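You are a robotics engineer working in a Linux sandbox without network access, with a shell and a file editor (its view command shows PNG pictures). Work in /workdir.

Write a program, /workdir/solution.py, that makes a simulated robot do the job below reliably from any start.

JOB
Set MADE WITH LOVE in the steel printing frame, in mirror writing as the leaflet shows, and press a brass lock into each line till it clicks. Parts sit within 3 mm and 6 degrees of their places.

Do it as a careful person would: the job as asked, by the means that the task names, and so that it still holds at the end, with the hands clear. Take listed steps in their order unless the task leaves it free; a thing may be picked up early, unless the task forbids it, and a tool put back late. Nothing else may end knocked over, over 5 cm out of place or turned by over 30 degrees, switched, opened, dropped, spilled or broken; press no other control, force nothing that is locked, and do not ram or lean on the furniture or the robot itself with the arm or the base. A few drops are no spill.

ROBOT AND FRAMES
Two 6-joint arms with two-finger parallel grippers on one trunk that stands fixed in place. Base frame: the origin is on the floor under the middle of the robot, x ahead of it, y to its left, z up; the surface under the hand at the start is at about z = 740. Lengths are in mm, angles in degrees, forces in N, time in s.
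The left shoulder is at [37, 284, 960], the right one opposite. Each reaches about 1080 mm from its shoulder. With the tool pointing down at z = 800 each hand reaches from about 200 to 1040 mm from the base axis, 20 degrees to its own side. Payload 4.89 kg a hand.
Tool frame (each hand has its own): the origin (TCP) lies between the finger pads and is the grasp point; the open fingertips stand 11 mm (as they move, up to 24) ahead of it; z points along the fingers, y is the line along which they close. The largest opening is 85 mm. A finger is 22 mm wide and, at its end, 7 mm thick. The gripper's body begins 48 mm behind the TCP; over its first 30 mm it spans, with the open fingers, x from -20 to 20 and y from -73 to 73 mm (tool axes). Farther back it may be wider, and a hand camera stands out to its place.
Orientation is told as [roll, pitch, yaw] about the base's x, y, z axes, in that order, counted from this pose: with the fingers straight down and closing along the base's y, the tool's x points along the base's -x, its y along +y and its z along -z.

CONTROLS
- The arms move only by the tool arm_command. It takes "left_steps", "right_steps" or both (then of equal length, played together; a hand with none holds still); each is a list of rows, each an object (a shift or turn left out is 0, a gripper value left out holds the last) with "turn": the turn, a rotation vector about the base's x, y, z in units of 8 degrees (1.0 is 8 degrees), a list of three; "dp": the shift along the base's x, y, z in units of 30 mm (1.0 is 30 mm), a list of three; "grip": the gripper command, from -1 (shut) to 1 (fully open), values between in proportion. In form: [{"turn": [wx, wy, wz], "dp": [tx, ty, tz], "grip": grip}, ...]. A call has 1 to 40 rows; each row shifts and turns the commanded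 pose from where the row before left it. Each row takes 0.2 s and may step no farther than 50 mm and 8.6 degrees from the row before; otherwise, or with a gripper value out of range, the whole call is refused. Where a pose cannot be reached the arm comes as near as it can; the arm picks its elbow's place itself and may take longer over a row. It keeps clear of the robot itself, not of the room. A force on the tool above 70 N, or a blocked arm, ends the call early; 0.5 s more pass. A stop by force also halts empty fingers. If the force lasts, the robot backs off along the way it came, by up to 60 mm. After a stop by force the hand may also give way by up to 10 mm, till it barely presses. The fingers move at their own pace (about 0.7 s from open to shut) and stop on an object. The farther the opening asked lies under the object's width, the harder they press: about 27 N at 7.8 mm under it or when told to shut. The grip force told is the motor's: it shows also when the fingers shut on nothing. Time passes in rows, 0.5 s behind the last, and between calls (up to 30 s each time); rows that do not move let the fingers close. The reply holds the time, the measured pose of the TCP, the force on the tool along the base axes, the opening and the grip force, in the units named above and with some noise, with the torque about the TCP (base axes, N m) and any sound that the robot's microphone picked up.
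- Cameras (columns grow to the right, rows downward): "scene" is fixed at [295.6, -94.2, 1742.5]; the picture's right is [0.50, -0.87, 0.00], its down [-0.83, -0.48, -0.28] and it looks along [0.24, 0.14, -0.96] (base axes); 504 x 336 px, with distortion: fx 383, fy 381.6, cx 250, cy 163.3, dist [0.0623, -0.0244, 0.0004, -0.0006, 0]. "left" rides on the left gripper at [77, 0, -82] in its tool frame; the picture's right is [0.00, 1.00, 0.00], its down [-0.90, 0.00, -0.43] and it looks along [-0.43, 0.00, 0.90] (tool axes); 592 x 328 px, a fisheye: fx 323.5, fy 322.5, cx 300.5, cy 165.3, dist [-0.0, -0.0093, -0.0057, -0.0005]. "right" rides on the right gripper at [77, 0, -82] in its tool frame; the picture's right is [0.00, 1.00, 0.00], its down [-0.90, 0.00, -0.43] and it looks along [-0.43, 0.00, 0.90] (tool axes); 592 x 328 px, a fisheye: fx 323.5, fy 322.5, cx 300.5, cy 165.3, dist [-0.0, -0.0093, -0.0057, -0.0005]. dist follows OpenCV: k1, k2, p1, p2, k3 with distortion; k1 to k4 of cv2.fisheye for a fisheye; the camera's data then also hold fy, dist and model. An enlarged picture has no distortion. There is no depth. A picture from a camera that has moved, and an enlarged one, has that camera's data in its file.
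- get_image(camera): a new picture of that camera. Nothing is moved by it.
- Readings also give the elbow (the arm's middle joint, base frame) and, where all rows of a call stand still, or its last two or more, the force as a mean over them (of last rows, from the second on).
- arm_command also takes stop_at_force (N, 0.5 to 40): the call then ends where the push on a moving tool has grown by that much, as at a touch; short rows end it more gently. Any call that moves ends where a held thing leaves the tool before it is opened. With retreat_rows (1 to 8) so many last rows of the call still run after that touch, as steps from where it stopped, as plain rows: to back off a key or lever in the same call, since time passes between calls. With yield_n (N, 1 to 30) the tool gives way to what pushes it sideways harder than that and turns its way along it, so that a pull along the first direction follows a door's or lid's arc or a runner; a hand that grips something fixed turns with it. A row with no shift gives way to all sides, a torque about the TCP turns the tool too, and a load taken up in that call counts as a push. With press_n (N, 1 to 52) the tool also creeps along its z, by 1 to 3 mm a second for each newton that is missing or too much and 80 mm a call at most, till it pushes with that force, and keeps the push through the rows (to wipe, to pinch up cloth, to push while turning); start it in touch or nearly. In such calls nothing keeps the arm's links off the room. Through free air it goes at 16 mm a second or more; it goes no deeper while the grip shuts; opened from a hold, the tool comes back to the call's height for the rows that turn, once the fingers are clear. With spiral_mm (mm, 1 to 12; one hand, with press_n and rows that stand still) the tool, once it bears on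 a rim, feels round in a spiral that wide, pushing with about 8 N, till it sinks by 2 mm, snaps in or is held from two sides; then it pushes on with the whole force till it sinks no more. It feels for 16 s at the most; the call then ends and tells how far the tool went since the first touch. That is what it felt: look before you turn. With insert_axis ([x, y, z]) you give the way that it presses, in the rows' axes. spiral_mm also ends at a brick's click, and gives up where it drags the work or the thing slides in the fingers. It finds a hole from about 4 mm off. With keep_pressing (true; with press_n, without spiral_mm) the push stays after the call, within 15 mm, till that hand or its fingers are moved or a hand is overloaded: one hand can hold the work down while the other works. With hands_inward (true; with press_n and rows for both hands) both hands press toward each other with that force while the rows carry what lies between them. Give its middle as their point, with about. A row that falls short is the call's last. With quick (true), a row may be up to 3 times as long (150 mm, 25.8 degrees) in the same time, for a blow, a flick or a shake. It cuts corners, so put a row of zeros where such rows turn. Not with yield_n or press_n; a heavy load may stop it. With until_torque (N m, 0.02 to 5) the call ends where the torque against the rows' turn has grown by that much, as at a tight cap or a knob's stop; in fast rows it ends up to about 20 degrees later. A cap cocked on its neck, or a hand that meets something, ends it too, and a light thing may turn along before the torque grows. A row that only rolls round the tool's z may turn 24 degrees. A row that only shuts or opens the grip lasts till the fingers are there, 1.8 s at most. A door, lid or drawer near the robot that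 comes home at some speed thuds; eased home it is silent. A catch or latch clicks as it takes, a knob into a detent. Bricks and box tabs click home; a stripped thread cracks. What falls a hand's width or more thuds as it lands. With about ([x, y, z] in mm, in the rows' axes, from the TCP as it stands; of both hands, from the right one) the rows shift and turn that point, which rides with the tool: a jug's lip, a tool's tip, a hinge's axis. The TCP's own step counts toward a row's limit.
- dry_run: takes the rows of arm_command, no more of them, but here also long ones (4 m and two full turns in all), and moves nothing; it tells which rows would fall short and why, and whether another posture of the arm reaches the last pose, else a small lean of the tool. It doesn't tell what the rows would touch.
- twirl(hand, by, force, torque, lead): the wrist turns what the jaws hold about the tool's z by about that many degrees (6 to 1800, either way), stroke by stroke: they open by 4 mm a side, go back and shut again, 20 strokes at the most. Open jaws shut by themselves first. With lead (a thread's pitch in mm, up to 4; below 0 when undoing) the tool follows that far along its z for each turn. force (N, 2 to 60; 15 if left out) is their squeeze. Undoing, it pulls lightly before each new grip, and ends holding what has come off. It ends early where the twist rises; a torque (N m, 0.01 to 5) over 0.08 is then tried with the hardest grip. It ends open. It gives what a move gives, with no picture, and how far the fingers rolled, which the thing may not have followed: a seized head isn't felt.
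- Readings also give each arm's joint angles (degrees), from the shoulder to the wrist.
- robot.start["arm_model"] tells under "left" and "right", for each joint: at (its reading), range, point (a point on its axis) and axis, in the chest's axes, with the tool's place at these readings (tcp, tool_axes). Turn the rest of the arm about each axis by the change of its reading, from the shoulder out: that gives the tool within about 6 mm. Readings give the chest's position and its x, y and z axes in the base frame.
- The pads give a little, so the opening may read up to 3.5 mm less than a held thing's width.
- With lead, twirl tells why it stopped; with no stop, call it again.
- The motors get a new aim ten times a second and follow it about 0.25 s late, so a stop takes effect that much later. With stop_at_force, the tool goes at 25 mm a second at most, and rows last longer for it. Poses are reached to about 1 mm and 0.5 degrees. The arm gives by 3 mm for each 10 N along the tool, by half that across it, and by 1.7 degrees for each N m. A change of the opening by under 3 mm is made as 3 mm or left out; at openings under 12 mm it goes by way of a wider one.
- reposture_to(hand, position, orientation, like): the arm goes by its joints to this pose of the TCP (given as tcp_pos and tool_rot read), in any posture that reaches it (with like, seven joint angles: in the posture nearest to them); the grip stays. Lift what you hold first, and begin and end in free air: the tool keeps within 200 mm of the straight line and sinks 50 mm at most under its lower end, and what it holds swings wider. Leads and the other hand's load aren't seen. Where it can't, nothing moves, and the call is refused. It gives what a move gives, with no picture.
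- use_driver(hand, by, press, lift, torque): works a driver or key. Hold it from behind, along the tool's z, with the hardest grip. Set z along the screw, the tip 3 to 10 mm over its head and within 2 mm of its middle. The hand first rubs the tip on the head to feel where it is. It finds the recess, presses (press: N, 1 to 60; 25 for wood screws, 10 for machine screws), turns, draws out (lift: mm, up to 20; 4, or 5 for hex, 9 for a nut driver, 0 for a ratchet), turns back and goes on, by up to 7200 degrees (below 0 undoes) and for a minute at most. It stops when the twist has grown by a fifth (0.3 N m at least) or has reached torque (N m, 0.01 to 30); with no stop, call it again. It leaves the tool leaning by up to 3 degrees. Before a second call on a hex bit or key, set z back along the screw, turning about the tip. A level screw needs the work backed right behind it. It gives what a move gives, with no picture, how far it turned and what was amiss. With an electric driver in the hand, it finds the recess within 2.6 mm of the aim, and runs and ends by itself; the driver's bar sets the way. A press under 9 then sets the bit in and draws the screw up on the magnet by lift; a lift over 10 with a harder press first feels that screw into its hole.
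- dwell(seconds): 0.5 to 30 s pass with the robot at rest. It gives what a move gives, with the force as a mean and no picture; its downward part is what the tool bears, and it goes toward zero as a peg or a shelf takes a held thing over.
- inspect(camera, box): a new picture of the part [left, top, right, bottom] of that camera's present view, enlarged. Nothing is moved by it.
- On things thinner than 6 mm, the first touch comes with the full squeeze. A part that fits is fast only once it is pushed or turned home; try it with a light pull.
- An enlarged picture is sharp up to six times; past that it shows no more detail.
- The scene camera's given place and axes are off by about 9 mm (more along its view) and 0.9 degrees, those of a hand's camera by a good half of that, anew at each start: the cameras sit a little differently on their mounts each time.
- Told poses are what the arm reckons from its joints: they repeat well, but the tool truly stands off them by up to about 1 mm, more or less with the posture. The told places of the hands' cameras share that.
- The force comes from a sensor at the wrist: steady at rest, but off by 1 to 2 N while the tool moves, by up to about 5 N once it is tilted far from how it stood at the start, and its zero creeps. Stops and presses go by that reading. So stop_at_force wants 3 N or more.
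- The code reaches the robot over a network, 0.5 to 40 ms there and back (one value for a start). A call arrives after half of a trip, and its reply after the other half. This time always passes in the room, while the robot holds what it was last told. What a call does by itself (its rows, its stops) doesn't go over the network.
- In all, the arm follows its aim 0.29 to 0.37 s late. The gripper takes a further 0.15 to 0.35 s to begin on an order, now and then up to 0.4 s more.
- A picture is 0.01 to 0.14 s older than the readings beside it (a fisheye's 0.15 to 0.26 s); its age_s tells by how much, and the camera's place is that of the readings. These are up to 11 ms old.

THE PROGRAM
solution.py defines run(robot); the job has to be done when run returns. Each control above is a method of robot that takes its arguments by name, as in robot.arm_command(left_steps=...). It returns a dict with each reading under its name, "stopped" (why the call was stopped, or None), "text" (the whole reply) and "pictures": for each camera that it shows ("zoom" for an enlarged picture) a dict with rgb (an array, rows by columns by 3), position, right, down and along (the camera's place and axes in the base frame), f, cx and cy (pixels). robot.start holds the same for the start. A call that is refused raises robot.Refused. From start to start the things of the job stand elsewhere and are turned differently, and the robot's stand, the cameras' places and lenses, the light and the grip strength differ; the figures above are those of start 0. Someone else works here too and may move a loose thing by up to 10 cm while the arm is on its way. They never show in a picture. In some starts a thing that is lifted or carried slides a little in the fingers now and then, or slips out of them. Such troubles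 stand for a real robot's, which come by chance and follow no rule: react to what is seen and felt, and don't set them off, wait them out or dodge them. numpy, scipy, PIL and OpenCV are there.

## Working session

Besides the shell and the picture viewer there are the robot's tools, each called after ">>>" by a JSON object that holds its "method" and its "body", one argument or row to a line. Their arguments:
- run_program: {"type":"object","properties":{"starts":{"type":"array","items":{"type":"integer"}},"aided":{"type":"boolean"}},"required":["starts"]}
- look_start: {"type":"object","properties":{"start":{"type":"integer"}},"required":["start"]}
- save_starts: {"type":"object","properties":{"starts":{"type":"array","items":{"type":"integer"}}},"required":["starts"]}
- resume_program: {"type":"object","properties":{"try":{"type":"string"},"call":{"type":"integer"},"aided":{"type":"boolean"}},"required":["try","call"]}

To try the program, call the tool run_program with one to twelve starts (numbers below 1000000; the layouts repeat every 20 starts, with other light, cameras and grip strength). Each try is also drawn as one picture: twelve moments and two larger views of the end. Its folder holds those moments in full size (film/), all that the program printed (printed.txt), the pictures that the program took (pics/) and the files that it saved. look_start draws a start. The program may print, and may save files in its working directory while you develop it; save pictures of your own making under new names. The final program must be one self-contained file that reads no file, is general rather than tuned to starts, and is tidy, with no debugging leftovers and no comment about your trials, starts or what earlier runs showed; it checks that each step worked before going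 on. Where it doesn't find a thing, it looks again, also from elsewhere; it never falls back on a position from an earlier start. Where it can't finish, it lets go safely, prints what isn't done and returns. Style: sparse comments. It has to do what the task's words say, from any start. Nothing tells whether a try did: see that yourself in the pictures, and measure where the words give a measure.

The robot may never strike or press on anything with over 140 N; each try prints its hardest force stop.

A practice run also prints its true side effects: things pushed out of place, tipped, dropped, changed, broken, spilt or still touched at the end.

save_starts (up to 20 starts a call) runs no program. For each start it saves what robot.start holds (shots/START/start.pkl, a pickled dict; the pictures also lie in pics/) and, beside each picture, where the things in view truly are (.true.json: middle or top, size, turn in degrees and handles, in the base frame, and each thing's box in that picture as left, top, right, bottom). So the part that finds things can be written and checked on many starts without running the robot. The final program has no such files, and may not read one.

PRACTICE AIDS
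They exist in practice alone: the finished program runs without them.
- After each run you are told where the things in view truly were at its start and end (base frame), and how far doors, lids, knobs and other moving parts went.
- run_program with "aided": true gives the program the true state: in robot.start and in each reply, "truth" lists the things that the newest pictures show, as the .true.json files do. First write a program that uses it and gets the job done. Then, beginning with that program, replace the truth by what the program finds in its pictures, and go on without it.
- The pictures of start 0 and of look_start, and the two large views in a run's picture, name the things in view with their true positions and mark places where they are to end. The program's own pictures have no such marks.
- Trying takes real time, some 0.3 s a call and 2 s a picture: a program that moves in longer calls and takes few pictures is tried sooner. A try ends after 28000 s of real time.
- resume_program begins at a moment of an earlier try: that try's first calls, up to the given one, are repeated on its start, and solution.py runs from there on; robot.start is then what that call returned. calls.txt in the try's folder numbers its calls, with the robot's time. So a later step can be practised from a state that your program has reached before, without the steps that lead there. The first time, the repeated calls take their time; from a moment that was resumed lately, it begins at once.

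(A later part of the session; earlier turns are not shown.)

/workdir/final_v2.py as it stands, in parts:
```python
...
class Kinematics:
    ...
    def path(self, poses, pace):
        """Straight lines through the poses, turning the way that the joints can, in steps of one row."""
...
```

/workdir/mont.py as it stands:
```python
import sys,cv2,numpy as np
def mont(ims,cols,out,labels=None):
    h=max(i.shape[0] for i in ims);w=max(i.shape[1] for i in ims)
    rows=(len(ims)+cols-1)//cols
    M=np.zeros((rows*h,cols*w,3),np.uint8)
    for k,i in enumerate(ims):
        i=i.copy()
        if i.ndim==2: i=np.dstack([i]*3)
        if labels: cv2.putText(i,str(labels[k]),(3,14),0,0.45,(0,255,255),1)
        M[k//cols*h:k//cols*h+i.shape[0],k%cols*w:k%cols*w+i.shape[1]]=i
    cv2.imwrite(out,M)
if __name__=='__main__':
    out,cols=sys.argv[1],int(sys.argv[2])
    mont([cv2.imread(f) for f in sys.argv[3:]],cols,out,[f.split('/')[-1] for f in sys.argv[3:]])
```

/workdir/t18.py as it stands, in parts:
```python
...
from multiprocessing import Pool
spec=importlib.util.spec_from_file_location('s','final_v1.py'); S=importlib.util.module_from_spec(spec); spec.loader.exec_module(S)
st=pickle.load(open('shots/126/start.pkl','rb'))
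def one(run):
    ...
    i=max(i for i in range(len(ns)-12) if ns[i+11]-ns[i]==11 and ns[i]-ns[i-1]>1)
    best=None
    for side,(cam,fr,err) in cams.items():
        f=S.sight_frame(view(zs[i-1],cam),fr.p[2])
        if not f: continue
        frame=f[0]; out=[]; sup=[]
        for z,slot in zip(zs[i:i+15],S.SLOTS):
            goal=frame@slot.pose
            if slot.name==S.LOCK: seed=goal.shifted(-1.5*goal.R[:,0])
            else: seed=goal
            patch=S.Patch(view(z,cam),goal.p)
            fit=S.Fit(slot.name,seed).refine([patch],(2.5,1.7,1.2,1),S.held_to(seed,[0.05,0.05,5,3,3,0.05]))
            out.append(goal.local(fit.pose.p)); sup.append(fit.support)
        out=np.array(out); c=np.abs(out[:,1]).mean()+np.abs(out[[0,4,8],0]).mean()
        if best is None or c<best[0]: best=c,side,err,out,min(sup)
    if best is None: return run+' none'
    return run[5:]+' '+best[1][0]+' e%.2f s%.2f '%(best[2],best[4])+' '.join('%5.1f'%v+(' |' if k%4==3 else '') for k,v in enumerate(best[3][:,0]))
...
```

>>> {"method": "run_program", "body": {
  "starts": [127,131,132,133,134,135,136,137,138,139,140,146],
  "aided": false
}}

```text
start 127: the program ran to its end; ended at 931 s after 584 calls; force stops 0; side effects: none; picture: runs/017_start127/film.png
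truly, at the start (base frame, mm): steel printing frame middle [510.0, 65.0, 747.0], turned -18.0 degrees; letter m block middle [690.0, -84.0, 760.0], turned -8.0 degrees; letter a block middle [546.0, 265.0, 760.0], turned -79.0 degrees; letter d block middle [590.0, 299.0, 760.0], turned -110.0 degrees; letter e block middle [648.0, 325.0, 760.0], turned 119.0 degrees; letter w block middle [722.0, 347.0, 760.0], turned -140.0 degrees; letter i block middle [458.0, -63.0, 760.0], turned -89.0 degrees; letter t block middle [556.0, 203.0, 760.0], turned 148.0 degrees; letter h block middle [752.0, 264.0, 755.0], turned 179.0 degrees; letter l block middle [688.0, -164.0, 760.0], turned 147.0 degrees; letter o block middle [719.0, 173.0, 755.0], turned 32.0 degrees; letter v block middle [471.0, -164.0, 760.0], turned 141.0 degrees; letter e block middle [625.0, -257.0, 760.0], turned 123.0 degrees; brass lock middle [698.0, 285.0, 757.0], turned 161.0 degrees; brass lock middle [608.0, -147.0, 757.0], turned 111.0 degrees; brass lock middle [452.0, -271.0, 757.0], turned 18.0 degrees
truly, at the end (base frame, mm): steel printing frame middle [511.0, 65.0, 747.0], turned -18.0 degrees; letter m block middle [561.0, 93.0, 758.0], turned -18.0 degrees; letter a block middle [537.0, 100.0, 758.0], turned -18.0 degrees; letter d block middle [518.0, 107.0, 758.0], turned -18.0 degrees; letter e block middle [500.0, 113.0, 758.0], turned -18.0 degrees; letter w block middle [546.0, 54.0, 758.0], turned -18.0 degrees; letter i block middle [526.0, 60.0, 758.0], turned -18.0 degrees; letter t block middle [510.0, 65.0, 758.0], turned -18.0 degrees; letter h block middle [489.0, 72.0, 758.0], turned 162.0 degrees; letter l block middle [539.0, 12.0, 758.0], turned -18.0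 degrees; letter o block middle [519.0, 19.0, 758.0], turned 162.0 degrees; letter v block middle [494.0, 27.0, 758.0], turned -18.0 degrees; letter e block middle [474.0, 33.0, 758.0], turned -18.0 degrees; brass lock middle [482.0, 118.0, 756.0], turned 162.0 degrees; brass lock middle [469.0, 78.0, 756.0], turned 162.0 degrees; brass lock middle [456.0, 38.0, 756.0], turned -18.0 degrees
Looking again: the E has slipped out of the fingers.
Looking again: the W has slipped out of the fingers.
MADE WITH LOVE is set and locked.

start 131: the program ran to its end; ended at 973 s after 630 calls; force stops 0; side effects: none; picture: runs/017_start131/film.png
truly, at the start (base frame, mm): steel printing frame middle [532.0, 124.0, 747.0], turned -59.0 degrees; letter m block middle [474.0, -152.0, 760.0], turned 178.0 degrees; letter a block middle [653.0, 311.0, 760.0], turned -42.0 degrees; letter d block middle [684.0, 489.0, 760.0], turned 59.0 degrees; letter e block middle [703.0, 351.0, 760.0], turned 124.0 degrees; letter w block middle [463.0, 315.0, 760.0], turned 99.0 degrees; letter i block middle [428.0, -56.0, 752.0], turned -92.0 degrees; letter t block middle [485.0, 476.0, 760.0], turned 103.0 degrees; letter h block middle [640.0, 469.0, 760.0], turned 27.0 degrees; letter l block middle [670.0, -149.0, 760.0], turned 118.0 degrees; letter o block middle [516.0, 319.0, 760.0], turned 95.0 degrees; letter v block middle [483.0, -232.0, 760.0], turned 67.0 degrees; letter e block middle [684.0, -190.0, 760.0], turned -16.0 degrees; brass lock middle [687.0, 266.0, 757.0], turned 119.0 degrees; brass lock middle [511.0, -39.0, 757.0], turned -157.0 degrees; brass lock middle [721.0, -178.0, 757.0], turned -25.0 degrees
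truly, at the end (base frame, mm): steel printing frame middle [533.0, 123.0, 747.0], turned -59.0 degrees; letter m block middle [589.0, 112.0, 758.0], turned -59.0 degrees; letter a block middle [576.0, 132.0, 758.0], turned -59.0 degrees; letter d block middle [565.0, 150.0, 758.0], turned -59.0 degrees; letter e block middle [484.0, 123.0, 758.0], turned -59.0 degrees; letter w block middle [552.0, 92.0, 758.0], turned -59.0 degrees; letter i block middle [541.0, 110.0, 758.0], turned -59.0 degrees; letter t block middle [532.0, 124.0, 758.0], turned -59.0 degrees; letter h block middle [521.0, 142.0, 758.0], turned -59.0 degrees; letter l block middle [519.0, 64.0, 758.0], turned -59.0 degrees; letter o block middle [508.0, 83.0, 758.0], turned 121.0 degrees; letter v block middle [495.0, 105.0, 758.0], turned -59.0 degrees; letter e block middle [556.0, 166.0, 758.0], turned -59.0 degrees; brass lock middle [546.0, 182.0, 756.0], turned 121.0 degrees; brass lock middle [510.0, 161.0, 756.0], turned 121.0 degrees; brass lock middle [474.0, 139.0, 756.0], turned 122.0 degrees
Looking again: the M is not where it was seen.
Looking again: the lock has slipped out of the fingers.
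MADE WITH LOVE is set and locked.

start 132: the program ran to its end; ended at 718 s after 490 calls; force stops 0; side effects: none; picture: runs/017_start132/film.png
truly, at the start (base frame, mm): steel printing frame middle [652.0, 107.0, 747.0], turned -88.0 degrees; letter m block middle [754.0, -64.0, 760.0], turned 85.0 degrees; letter a block middle [569.0, 306.0, 760.0], turned -115.0 degrees; letter d block middle [721.0, 441.0, 760.0], turned 108.0 degrees; letter e block middle [722.0, 267.0, 760.0], turned 179.0 degrees; letter w block middle [514.0, 281.0, 760.0], turned 60.0 degrees; letter i block middle [581.0, -153.0, 760.0], turned -134.0 degrees; letter t block middle [706.0, 486.0, 760.0], turned 106.0 degrees; letter h block middle [705.0, 310.0, 760.0], turned -6.0 degrees; letter l block middle [473.0, -88.0, 748.0], turned -165.0 degrees; letter o block middle [620.0, 403.0, 760.0], turned -99.0 degrees; letter v block middle [591.0, 1.0, 760.0], turned 81.0 degrees; letter e block middle [619.0, -102.0, 760.0], turned -157.0 degrees; brass lock middle [578.0, 248.0, 757.0], turned 7.0 degrees; brass lock middle [541.0, -220.0, 757.0], turned 55.0 degrees; brass lock middle [509.0, -156.0, 757.0], turned 130.0 degrees
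truly, at the end (base frame, mm): steel printing frame middle [652.0, 106.0, 747.0], turned -88.0 degrees; letter m block middle [695.0, 68.0, 758.0], turned -88.0 degrees; letter a block middle [694.0, 93.0, 758.0], turned -88.0 degrees; letter d block middle [694.0, 114.0, 758.0], turned -88.0 degrees; letter e block middle [693.0, 133.0, 758.0], turned -88.0 degrees; letter w block middle [653.0, 69.0, 758.0], turned -88.0 degrees; letter i block middle [652.0, 90.0, 758.0], turned 92.0 degrees; letter t block middle [652.0, 106.0, 758.0], turned -88.0 degrees; letter h block middle [651.0, 128.0, 758.0], turned -88.0 degrees; letter l block middle [611.0, 61.0, 758.0], turned -88.0 degrees; letter o block middle [610.0, 83.0, 758.0], turned 92.0 degrees; letter v block middle [610.0, 108.0, 758.0], turned -88.0 degrees; letter e block middle [609.0, 130.0, 758.0], turned -88.0 degrees; brass lock middle [608.0, 148.0, 756.0], turned -88.0 degrees; brass lock middle [650.0, 149.0, 756.0], turned -88.0 degrees; brass lock middle [692.0, 151.0, 756.0], turned 92.0 degrees
Looking again: the V has slipped out of the fingers.
MADE WITH LOVE is set and locked.

start 133: the program ran to its end; ended at 623 s after 427 calls; force stops 0; side effects: none; picture: runs/017_start133/film.png
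truly, at the start (base frame, mm): steel printing frame middle [672.0, 127.0, 747.0], turned -147.0 degrees; letter m block middle [636.0, -233.0, 760.0], turned -79.0 degrees; letter a block middle [660.0, 340.0, 760.0], turned -77.0 degrees; letter d block middle [794.0, 481.0, 755.0], turned -88.0 degrees; letter e block middle [547.0, 334.0, 760.0], turned -79.0 degrees; letter w block middle [606.0, 324.0, 760.0], turned 33.0 degrees; letter i block middle [788.0, -153.0, 760.0], turned -159.0 degrees; letter t block middle [513.0, 372.0, 760.0], turned 9.0 degrees; letter h block middle [724.0, 391.0, 760.0], turned -75.0 degrees; letter l block middle [523.0, -146.0, 760.0], turned -96.0 degrees; letter o block middle [662.0, 487.0, 760.0], turned -33.0 degrees; letter v block middle [524.0, -193.0, 760.0], turned -174.0 degrees; letter e block middle [707.0, -88.0, 760.0], turned 103.0 degrees; brass lock middle [749.0, 319.0, 757.0], turned -14.0 degrees; brass lock middle [568.0, -83.0, 757.0], turned -105.0 degrees; brass lock middle [613.0, -30.0, 757.0], turned -53.0 degrees
truly, at the end (base frame, mm): steel printing frame middle [671.0, 126.0, 747.0], turned -147.0 degrees; letter m block middle [661.0, 70.0, 758.0], turned -147.0 degrees; letter a block middle [682.0, 83.0, 758.0], turned -147.0 degrees; letter d block middle [699.0, 95.0, 758.0], turned -147.0 degrees; letter e block middle [715.0, 105.0, 758.0], turned -147.0 degrees; letter w block middle [640.0, 106.0, 758.0], turned -147.0 degrees; letter i block middle [658.0, 118.0, 758.0], turned -147.0 degrees; letter t block middle [672.0, 127.0, 758.0], turned -147.0 degrees; letter h block middle [690.0, 138.0, 758.0], turned 33.0 degrees; letter l block middle [612.0, 138.0, 758.0],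 turned -147.0 degrees; letter o block middle [630.0, 150.0, 758.0], turned 33.0 degrees; letter v block middle [652.0, 164.0, 758.0], turned -147.0 degrees; letter e block middle [669.0, 175.0, 758.0], turned -147.0 degrees; brass lock middle [708.0, 150.0, 756.0], turned 33.0 degrees; brass lock middle [685.0, 185.0, 756.0], turned -147.0 degrees; brass lock middle [731.0, 115.0, 756.0], turned 33.0 degrees
MADE WITH LOVE is set and locked.

start 134: the program ran to its end; ended at 792 s after 507 calls; force stops 0; side effects: none; picture: runs/017_start134/film.png
truly, at the start (base frame, mm): steel printing frame middle [637.0, 79.0, 747.0], turned 90.0 degrees; letter m block middle [563.0, -14.0, 752.0], turned 163.0 degrees; letter a block middle [437.0, 279.0, 755.0], turned 170.0 degrees; letter d block middle [515.0, 191.0, 760.0], turned 35.0 degrees; letter e block middle [569.0, 339.0, 760.0], turned -21.0 degrees; letter w block middle [626.0, 197.0, 760.0], turned 180.0 degrees; letter i block middle [484.0, -127.0, 760.0], turned 107.0 degrees; letter t block middle [643.0, 364.0, 760.0], turned 150.0 degrees; letter h block middle [743.0, 401.0, 756.0], turned -153.0 degrees; letter l block middle [469.0, -195.0, 760.0], turned 71.0 degrees; letter o block middle [610.0, 249.0, 760.0], turned -4.0 degrees; letter v block middle [702.0, -230.0, 760.0], turned 159.0 degrees; letter e block middle [695.0, -182.0, 760.0], turned -136.0 degrees; brass lock middle [720.0, 239.0, 757.0], turned 153.0 degrees; brass lock middle [583.0, -194.0, 757.0], turned -95.0 degrees; brass lock middle [607.0, -102.0, 757.0], turned -173.0 degrees
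truly, at the end (base frame, mm): steel printing frame middle [637.0, 80.0, 747.0], turned 90.0 degrees; letter m block middle [595.0, 119.0, 758.0], turned 90.0 degrees; letter a block middle [595.0, 95.0, 758.0], turned 90.0 degrees; letter d block middle [595.0, 74.0, 758.0], turned 90.0 degrees; letter e block middle [679.0, 55.0, 758.0], turned 90.0 degrees; letter w block middle [637.0, 117.0, 758.0], turned 90.0 degrees; letter i block middle [637.0, 96.0, 758.0], turned -90.0 degrees; letter t block middle [637.0, 80.0, 758.0], turned 90.0 degrees; letter h block middle [637.0, 58.0, 758.0], turned -90.0 degrees; letter l block middle [679.0, 124.0, 758.0], turned 90.0 degrees; letter o block middle [679.0, 102.0, 758.0], turned 90.0 degrees; letter v block middle [679.0, 76.0, 758.0], turned 90.0 degrees; letter e block middle [595.0, 55.0, 758.0], turned 90.0 degrees; brass lock middle [679.0, 37.0, 756.0], turned -90.0 degrees; brass lock middle [637.0, 37.0, 756.0], turned -90.0 degrees; brass lock middle [595.0, 37.0, 756.0], turned -90.0 degrees
Looking again: the I is not where it was seen.
MADE WITH LOVE is set and locked.

start 135: the program ran to its end; ended at 858 s after 539 calls; force stops 0; side effects: none; picture: runs/017_start135/film.png
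truly, at the start (base frame, mm): steel printing frame middle [574.0, 31.0, 747.0], turned -13.0 degrees; letter m block middle [556.0, -338.0, 760.0], turned -129.0 degrees; letter a block middle [736.0, 210.0, 757.0], turned -131.0 degrees; letter d block middle [751.0, 315.0, 750.0], turned 170.0 degrees; letter e block middle [522.0, 319.0, 760.0], turned -176.0 degrees; letter w block middle [706.0, 137.0, 756.0], turned 115.0 degrees; letter i block middle [677.0, -181.0, 760.0], turned -10.0 degrees; letter t block middle [560.0, 252.0, 760.0], turned 169.0 degrees; letter h block middle [601.0, 267.0, 760.0], turned -117.0 degrees; letter l block middle [454.0, -225.0, 760.0], turned 58.0 degrees; letter o block middle [424.0, 243.0, 753.0], turned 168.0 degrees; letter v block middle [541.0, -107.0, 760.0], turned 9.0 degrees; letter e block middle [501.0, -322.0, 760.0], turned 151.0 degrees; brass lock middle [664.0, 380.0, 757.0], turned 154.0 degrees; brass lock middle [720.0, -101.0, 757.0], turned -34.0 degrees; brass lock middle [713.0, -273.0, 757.0], turned 38.0 degrees
truly, at the end (base frame, mm): steel printing frame middle [575.0, 31.0, 747.0], turned -13.0 degrees; letter m block middle [622.0, 63.0, 758.0], turned -13.0 degrees; letter a block middle [599.0, 68.0, 758.0], turned -13.0 degrees; letter d block middle [578.0, 73.0, 758.0], turned -13.0 degrees; letter e block middle [540.0, -4.0, 758.0], turned -13.0 degrees; letter w block middle [611.0, 23.0, 758.0], turned -13.0 degrees; letter i block middle [590.0, 27.0, 758.0], turned -13.0 degrees; letter t block middle [574.0, 31.0, 758.0], turned -13.0 degrees; letter h block middle [553.0, 36.0, 758.0], turned 167.0 degrees; letter l block middle [607.0, -20.0, 758.0], turned -13.0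 degrees; letter o block middle [586.0, -15.0, 758.0], turned 167.0 degrees; letter v block middle [561.0, -9.0, 758.0], turned -13.0 degrees; letter e block middle [560.0, 78.0, 758.0], turned -13.0 degrees; brass lock middle [522.0, 0.0, 756.0], turned 167.0 degrees; brass lock middle [532.0, 41.0, 756.0], turned -13.0 degrees; brass lock middle [542.0, 82.0, 756.0], turned -13.0 degrees
MADE WITH LOVE is set and locked.

start 136: the program ran to its end; ended at 734 s after 473 calls; force stops 0; side effects: none; picture: runs/017_start136/film.png
truly, at the start (base frame, mm): steel printing frame middle [643.0, 111.0, 747.0], turned -90.0 degrees; letter m block middle [674.0, -119.0, 760.0], turned -15.0 degrees; letter a block middle [750.0, 314.0, 760.0], turned -40.0 degrees; letter d block middle [766.0, 228.0, 760.0], turned 175.0 degrees; letter e block middle [751.0, 394.0, 760.0], turned -88.0 degrees; letter w block middle [545.0, 302.0, 760.0], turned -28.0 degrees; letter i block middle [507.0, -152.0, 760.0], turned -93.0 degrees; letter t block middle [533.0, 243.0, 760.0], turned -47.0 degrees; letter h block middle [686.0, 471.0, 760.0], turned -11.0 degrees; letter l block middle [519.0, -38.0, 760.0], turned 53.0 degrees; letter o block middle [623.0, 304.0, 760.0], turned 34.0 degrees; letter v block middle [752.0, -108.0, 760.0], turned -164.0 degrees; letter e block middle [695.0, -216.0, 760.0], turned -52.0 degrees; brass lock middle [484.0, 382.0, 752.0], turned -103.0 degrees; brass lock middle [562.0, -56.0, 757.0], turned -164.0 degrees; brass lock middle [623.0, 7.0, 757.0], turned 1.0 degrees
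truly, at the end (base frame, mm): steel printing frame middle [643.0, 110.0, 747.0], turned -90.0 degrees; letter m block middle [685.0, 71.0, 758.0], turned -90.0 degrees; letter a block middle [685.0, 96.0, 758.0], turned -90.0 degrees; letter d block middle [685.0, 117.0, 758.0], turned -90.0 degrees; letter e block middle [685.0, 136.0, 758.0], turned -90.0 degrees; letter w block middle [643.0, 73.0, 758.0], turned -90.0 degrees; letter i block middle [643.0, 94.0, 758.0], turned 90.0 degrees; letter t block middle [643.0, 110.0, 758.0], turned -90.0 degrees; letter h block middle [643.0, 132.0, 758.0], turned -90.0 degrees; letter l block middle [601.0, 66.0, 758.0], turned -90.0 degrees; letter o block middle [601.0, 88.0, 758.0], turned -90.0 degrees; letter v block middle [601.0, 114.0, 758.0], turned -90.0 degrees; letter e block middle [601.0, 135.0, 758.0], turned -90.0 degrees; brass lock middle [601.0, 153.0, 756.0], turned -90.0 degrees; brass lock middle [685.0, 154.0, 756.0], turned 90.0 degrees; brass lock middle [643.0, 154.0, 756.0], turned -90.0 degrees
MADE WITH LOVE is set and locked.

start 137: the program ran to its end; ended at 686 s after 453 calls; force stops 0; side effects: none; picture: runs/017_start137/film.png
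truly, at the start (base frame, mm): steel printing frame middle [511.0, 61.0, 747.0], turned -2.0 degrees; letter m block middle [503.0, -276.0, 760.0], turned 21.0 degrees; letter a block middle [647.0, 177.0, 756.0], turned 154.0 degrees; letter d block middle [610.0, 260.0, 760.0], turned -63.0 degrees; letter e block middle [680.0, 245.0, 760.0], turned 103.0 degrees; letter w block middle [724.0, 270.0, 760.0], turned 121.0 degrees; letter i block middle [453.0, -240.0, 760.0], turned -116.0 degrees; letter t block middle [598.0, 437.0, 760.0], turned 40.0 degrees; letter h block middle [602.0, 320.0, 760.0], turned 30.0 degrees; letter l block middle [712.0, -61.0, 760.0], turned -123.0 degrees; letter o block middle [489.0, 179.0, 757.0], turned 58.0 degrees; letter v block middle [628.0, -29.0, 756.0], turned 88.0 degrees; letter e block middle [482.0, -202.0, 760.0], turned 66.0 degrees; brass lock middle [555.0, 228.0, 757.0], turned 2.0 degrees; brass lock middle [713.0, -131.0, 757.0], turned 44.0 degrees; brass lock middle [727.0, -185.0, 757.0], turned -52.0 degrees
truly, at the end (base frame, mm): steel printing frame middle [512.0, 61.0, 747.0], turned -2.0 degrees; letter m block middle [552.0, 101.0, 758.0], turned -2.0 degrees; letter a block middle [528.0, 102.0, 758.0], turned -2.0 degrees; letter d block middle [507.0, 103.0, 758.0], turned -2.0 degrees; letter e block middle [485.0, 20.0, 758.0], turned -2.0 degrees; letter w block middle [549.0, 59.0, 758.0], turned -2.0 degrees; letter i block middle [528.0, 60.0, 758.0], turned 178.0 degrees; letter t block middle [511.0, 61.0, 758.0], turned -2.0 degrees; letter h block middle [489.0, 62.0, 758.0], turned -2.0 degrees; letter l block middle [553.0, 17.0, 758.0], turned -2.0 degrees; letter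 o block middle [532.0, 18.0, 758.0], turned -2.0 degrees; letter v block middle [506.0, 19.0, 758.0], turned -2.0 degrees; letter e block middle [488.0, 104.0, 758.0], turned -2.0 degrees; brass lock middle [467.0, 20.0, 756.0], turned -2.0 degrees; brass lock middle [470.0, 104.0, 756.0], turned -2.0 degrees; brass lock middle [468.0, 62.0, 756.0], turned -2.0 degrees
MADE WITH LOVE is set and locked.

start 138: the program ran to its end; ended at 937 s after 580 calls; force stops 0; side effects: none; picture: runs/017_start138/film.png
truly, at the start (base frame, mm): steel printing frame middle [640.0, 99.0, 747.0], turned -88.0 degrees; letter m block middle [693.0, -43.0, 760.0], turned 111.0 degrees; letter a block middle [653.0, 465.0, 760.0], turned -79.0 degrees; letter d block middle [743.0, 280.0, 760.0], turned 149.0 degrees; letter e block middle [508.0, 320.0, 760.0], turned -87.0 degrees; letter w block middle [540.0, 373.0, 760.0], turned -167.0 degrees; letter i block middle [618.0, -87.0, 760.0], turned 46.0 degrees; letter t block middle [762.0, 359.0, 760.0], turned -83.0 degrees; letter h block middle [747.0, 467.0, 760.0], turned 40.0 degrees; letter l block middle [520.0, 3.0, 760.0], turned 149.0 degrees; letter o block middle [634.0, 228.0, 757.0], turned -45.0 degrees; letter v block middle [762.0, -162.0, 760.0], turned -169.0 degrees; letter e block middle [739.0, -2.0, 760.0], turned -21.0 degrees; brass lock middle [578.0, 309.0, 757.0], turned -10.0 degrees; brass lock middle [558.0, -107.0, 757.0], turned -63.0 degrees; brass lock middle [711.0, -185.0, 757.0], turned 159.0 degrees
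truly, at the end (base frame, mm): steel printing frame middle [640.0, 98.0, 747.0], turned -88.0 degrees; letter m block middle [683.0, 61.0, 758.0], turned -88.0 degrees; letter a block middle [683.0, 85.0, 758.0], turned -88.0 degrees; letter d block middle [682.0, 106.0, 758.0], turned -88.0 degrees; letter e block middle [681.0, 125.0, 758.0], turned -88.0 degrees; letter w block middle [642.0, 61.0, 758.0], turned -88.0 degrees; letter i block middle [641.0, 82.0, 758.0], turned -88.0 degrees; letter t block middle [640.0, 99.0, 758.0], turned -88.0 degrees; letter h block middle [640.0, 121.0, 758.0], turned -88.0 degrees; letter l block middle [599.0, 53.0, 758.0], turned -88.0 degrees; letter o block middle [599.0, 75.0, 758.0], turned -88.0 degrees; letter v block middle [598.0, 101.0, 758.0], turned -88.0 degrees; letter e block middle [598.0, 122.0, 758.0], turned -88.0 degrees; brass lock middle [681.0, 143.0, 756.0], turned -88.0 degrees; brass lock middle [597.0, 140.0, 756.0], turned 92.0 degrees; brass lock middle [639.0, 142.0, 756.0], turned 93.0 degrees
Looking again: the lock has slipped out of the fingers.
MADE WITH LOVE is set and locked.

start 139: the program ran to its end; ended at 675 s after 447 calls; force stops 0; side effects: none; picture: runs/017_start139/film.png
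truly, at the start (base frame, mm): steel printing frame middle [616.0, -21.0, 747.0], turned -42.0 degrees; letter m block middle [494.0, -129.0, 756.0], turned -95.0 degrees; letter a block middle [706.0, 299.0, 760.0], turned 152.0 degrees; letter d block middle [741.0, 241.0, 756.0], turned -136.0 degrees; letter e block middle [457.0, 136.0, 760.0], turned 51.0 degrees; letter w block middle [526.0, 331.0, 760.0], turned -10.0 degrees; letter i block middle [614.0, -228.0, 760.0], turned 130.0 degrees; letter t block middle [712.0, 171.0, 760.0], turned -136.0 degrees; letter h block middle [623.0, 283.0, 760.0], turned -132.0 degrees; letter l block middle [564.0, -237.0, 760.0], turned 118.0 degrees; letter o block middle [639.0, 152.0, 760.0], turned 108.0 degrees; letter v block middle [454.0, -214.0, 760.0], turned 54.0 degrees; letter e block middle [667.0, -166.0, 760.0], turned 77.0 degrees; brass lock middle [497.0, 105.0, 757.0], turned -101.0 degrees; brass lock middle [530.0, -282.0, 757.0], turned -69.0 degrees; brass lock middle [625.0, -154.0, 757.0], turned -108.0 degrees
truly, at the end (base frame, mm): steel printing frame middle [617.0, -21.0, 747.0], turned -42.0 degrees; letter m block middle [674.0, -15.0, 758.0], turned -41.0 degrees; letter a block middle [655.0, 1.0, 758.0], turned -41.0 degrees; letter d block middle [640.0, 14.0, 758.0], turned -41.0 degrees; letter e block middle [626.0, 27.0, 758.0], turned -41.0 degrees; letter w block middle [644.0, -46.0, 758.0], turned -42.0 degrees; letter i block middle [628.0, -32.0, 758.0], turned -42.0 degrees; letter t block middle [616.0, -21.0, 758.0], turned -42.0 degrees; letter h block middle [600.0, -6.0, 758.0], turned 138.0 degrees; letter l block middle [621.0, -81.0, 758.0], turned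 -41.0 degrees; letter o block middle [605.0, -67.0, 758.0], turned 139.0 degrees; letter v block middle [586.0, -50.0, 758.0], turned -41.0 degrees; letter e block middle [570.0, -36.0, 758.0], turned -41.0 degrees; brass lock middle [584.0, 8.0, 756.0], turned 138.0 degrees; brass lock middle [556.0, -24.0, 756.0], turned -41.0 degrees; brass lock middle [612.0, 39.0, 756.0], turned 139.0 degrees
MADE WITH LOVE is set and locked.

start 140: the program ran to its end; ended at 719 s after 470 calls; force stops 0; side effects: none; picture: runs/017_start140/film.png
truly, at the start (base frame, mm): steel printing frame middle [541.0, 57.0, 747.0], turned -102.0 degrees; letter m block middle [444.0, -88.0, 758.0], turned 59.0 degrees; letter a block middle [748.0, 338.0, 752.0], turned 81.0 degrees; letter d block middle [612.0, 438.0, 760.0], turned -25.0 degrees; letter e block middle [488.0, 424.0, 760.0], turned 83.0 degrees; letter w block middle [533.0, 181.0, 757.0], turned -139.0 degrees; letter i block middle [717.0, -121.0, 760.0], turned -174.0 degrees; letter t block middle [596.0, 230.0, 760.0], turned -14.0 degrees; letter h block middle [501.0, 327.0, 760.0], turned -1.0 degrees; letter l block middle [719.0, -28.0, 755.0], turned 3.0 degrees; letter o block middle [713.0, 210.0, 760.0], turned -165.0 degrees; letter v block middle [666.0, -261.0, 760.0], turned 60.0 degrees; letter e block middle [573.0, -173.0, 760.0], turned -136.0 degrees; brass lock middle [659.0, 368.0, 757.0], turned 130.0 degrees; brass lock middle [505.0, -48.0, 757.0], turned -86.0 degrees; brass lock middle [645.0, -218.0, 757.0], turned 91.0 degrees
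truly, at the end (base frame, mm): steel printing frame middle [541.0, 56.0, 747.0], turned -102.0 degrees; letter m block middle [574.0, 9.0, 758.0], turned -102.0 degrees; letter a block middle [579.0, 33.0, 758.0], turned -102.0 degrees; letter d block middle [583.0, 54.0, 758.0], turned -102.0 degrees; letter e block middle [505.0, 90.0, 758.0], turned -102.0 degrees; letter w block middle [533.0, 20.0, 758.0], turned -102.0 degrees; letter i block middle [538.0, 41.0, 758.0], turned -102.0 degrees; letter t block middle [541.0, 57.0, 758.0], turned -102.0 degrees; letter h block middle [546.0, 78.0, 758.0], turned 78.0 degrees; letter l block middle [491.0, 23.0, 758.0], turned -102.0 degrees; letter o block middle [495.0, 44.0, 758.0], turned -102.0 degrees; letter v block middle [500.0, 69.0, 758.0], turned -102.0 degrees; letter e block middle [587.0, 72.0, 758.0], turned -102.0 degrees; brass lock middle [591.0, 90.0, 756.0], turned -102.0 degrees; brass lock middle [550.0, 99.0, 756.0], turned 79.0 degrees; brass lock middle [509.0, 108.0, 756.0], turned 78.0 degrees
MADE WITH LOVE is set and locked.

start 146: the program ran to its end; ended at 747 s after 511 calls; force stops 0; side effects: none; picture: runs/017_start146/film.png
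truly, at the start (base frame, mm): steel printing frame middle [594.0, -9.0, 747.0], turned -91.0 degrees; letter m block middle [623.0, -120.0, 757.0], turned 121.0 degrees; letter a block middle [652.0, 275.0, 760.0], turned -41.0 degrees; letter d block middle [700.0, 300.0, 760.0], turned -156.0 degrees; letter e block middle [616.0, 143.0, 760.0], turned 135.0 degrees; letter w block middle [503.0, 302.0, 760.0], turned -94.0 degrees; letter i block middle [470.0, -294.0, 760.0], turned 58.0 degrees; letter t block middle [658.0, 102.0, 760.0], turned -109.0 degrees; letter h block middle [500.0, 149.0, 760.0], turned 89.0 degrees; letter l block middle [705.0, -131.0, 760.0], turned -174.0 degrees; letter o block middle [705.0, 147.0, 760.0], turned 119.0 degrees; letter v block middle [515.0, -351.0, 760.0], turned 176.0 degrees; letter e block middle [498.0, -130.0, 760.0], turned -94.0 degrees; brass lock middle [426.0, 172.0, 748.0], turned -155.0 degrees; brass lock middle [675.0, -315.0, 757.0], turned 24.0 degrees; brass lock middle [704.0, -263.0, 757.0], turned 1.0 degrees
truly, at the end (base frame, mm): steel printing frame middle [594.0, -10.0, 747.0], turned -91.0 degrees; letter m block middle [636.0, -50.0, 758.0], turned -91.0 degrees; letter a block middle [636.0, -25.0, 758.0], turned -91.0 degrees; letter d block middle [637.0, -4.0, 758.0], turned -91.0 degrees; letter e block middle [637.0, 15.0, 758.0], turned -91.0 degrees; letter w block middle [594.0, -47.0, 758.0], turned -91.0 degrees; letter i block middle [594.0, -26.0, 758.0], turned -91.0 degrees; letter t block middle [595.0, -9.0, 758.0], turned -91.0 degrees; letter h block middle [595.0, 13.0, 758.0], turned 89.0 degrees; letter l block middle [552.0, -52.0, 758.0], turned -91.0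 degrees; letter o block middle [552.0, -31.0, 758.0], turned -91.0 degrees; letter v block middle [553.0, -5.0, 758.0], turned -91.0 degrees; letter e block middle [553.0, 16.0, 758.0], turned -91.0 degrees; brass lock middle [553.0, 35.0, 756.0], turned 88.0 degrees; brass lock middle [595.0, 34.0, 756.0], turned 89.0 degrees; brass lock middle [637.0, 33.0, 756.0], turned 89.0 degrees
Looking again: the I is not where it was seen.
MADE WITH LOVE is set and locked.
```

```bash
cd /workdir; sed -i "s/final_v1.py/final_v2.py/; s/if slot.name==S.LOCK: seed=goal.shifted(-1.5\*goal.R\[:,0\])/if False: pass/" t18.py; OMP_NUM_THREADS=1 python t18.py 017; python - <<'E'
import glob,os,cv2
from mont import mont
num=lambda f:int(os.path.basename(f).split('_')[0])
ims=[];lab=[]
for r in sorted(glob.glob('runs/017_start*')):
    zs=sorted(glob.glob(f'{r}/pics/*_zoom.png'),key=num); ns=[num(f) for f in zs]
    i=max(i for i in range(len(ns)-12) if ns[i+11]-ns[i]==11 and ns[i]-ns[i-1]>1)
    ims.append(cv2.resize(cv2.imread(zs[i-1]),(370,370),interpolation=cv2.INTER_AREA)); lab.append(r[9:])
mont(ims,4,'view/a.png',lab)
E
```

```text
017_start127 r e0.13 s0.57   0.4   0.3   0.3   0.5 |   0.4   0.4   0.3   0.3 |   0.5   0.7   0.4   0.5 |  -0.4  -0.3   0.6
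017_start131 l e0.13 s0.68  -0.4  -0.4  -0.3  -0.1 |  -0.2  -0.1  -0.3  -0.2 |  -0.0   0.1  -0.2  -0.7 |  -0.8  -0.8  -0.9
017_start132 l e0.12 s0.66  -0.2  -0.3  -0.2  -0.3 |  -0.0   0.2  -0.1  -0.0 |   0.0   0.2   0.1  -0.1 |  -0.4  -0.6  -0.6
017_start133 r e0.20 s0.57  -0.1  -0.3  -0.5  -0.3 |  -0.3  -0.3  -0.4  -0.4 |  -0.0   0.1  -0.2   0.0 |  -0.8  -0.8  -0.7
017_start134 l e0.11 s0.64   0.1  -0.2  -0.0  -0.2 |   0.1   0.2  -0.0   0.1 |   0.3   0.4   0.3   0.2 |  -0.3  -0.3  -0.2
017_start135 l e0.18 s0.64  -0.0  -0.2  -0.0   0.0 |  -0.1  -0.1  -0.2  -0.4 |  -0.2   0.1  -0.1  -0.3 |  -1.1  -1.0  -0.1
017_start136 l e0.15 s0.68   0.2  -0.0  -0.2  -0.0 |   0.2   0.3   0.1   0.1 |   0.4   0.3   0.2   0.3 |  -0.2  -0.5  -0.4
017_start137 r e0.18 s0.62   0.5   0.1   0.2   0.3 |   0.4   0.4   0.3   0.2 |   0.7   0.6   0.3   0.3 |  -0.5  -0.6   0.9
017_start138 l e0.13 s0.66  -0.2  -0.1  -0.1   0.1 |   0.0   0.2  -0.0   0.1 |   0.2   0.3   0.2   0.3 |  -0.3  -0.5  -0.4
017_start139 r e0.20 s0.70   0.1  -0.3  -0.3   0.0 |  -0.1   0.1  -0.1  -0.3 |  -0.0   0.2  -0.1  -0.2 |  -0.9  -0.8  -0.8
017_start140 r e0.19 s0.67  -0.0  -0.2  -0.1   0.1 |   0.0   0.1  -0.2  -0.1 |   0.2   0.2  -0.2  -0.1 |  -0.7  -0.6  -0.6
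017_start146 l e0.14 s0.67  -0.1  -0.3  -0.2   0.1 |   0.0   0.1  -0.1  -0.1 |   0.1   0.2  -0.0   0.0 |  -0.5  -0.7  -0.6
```

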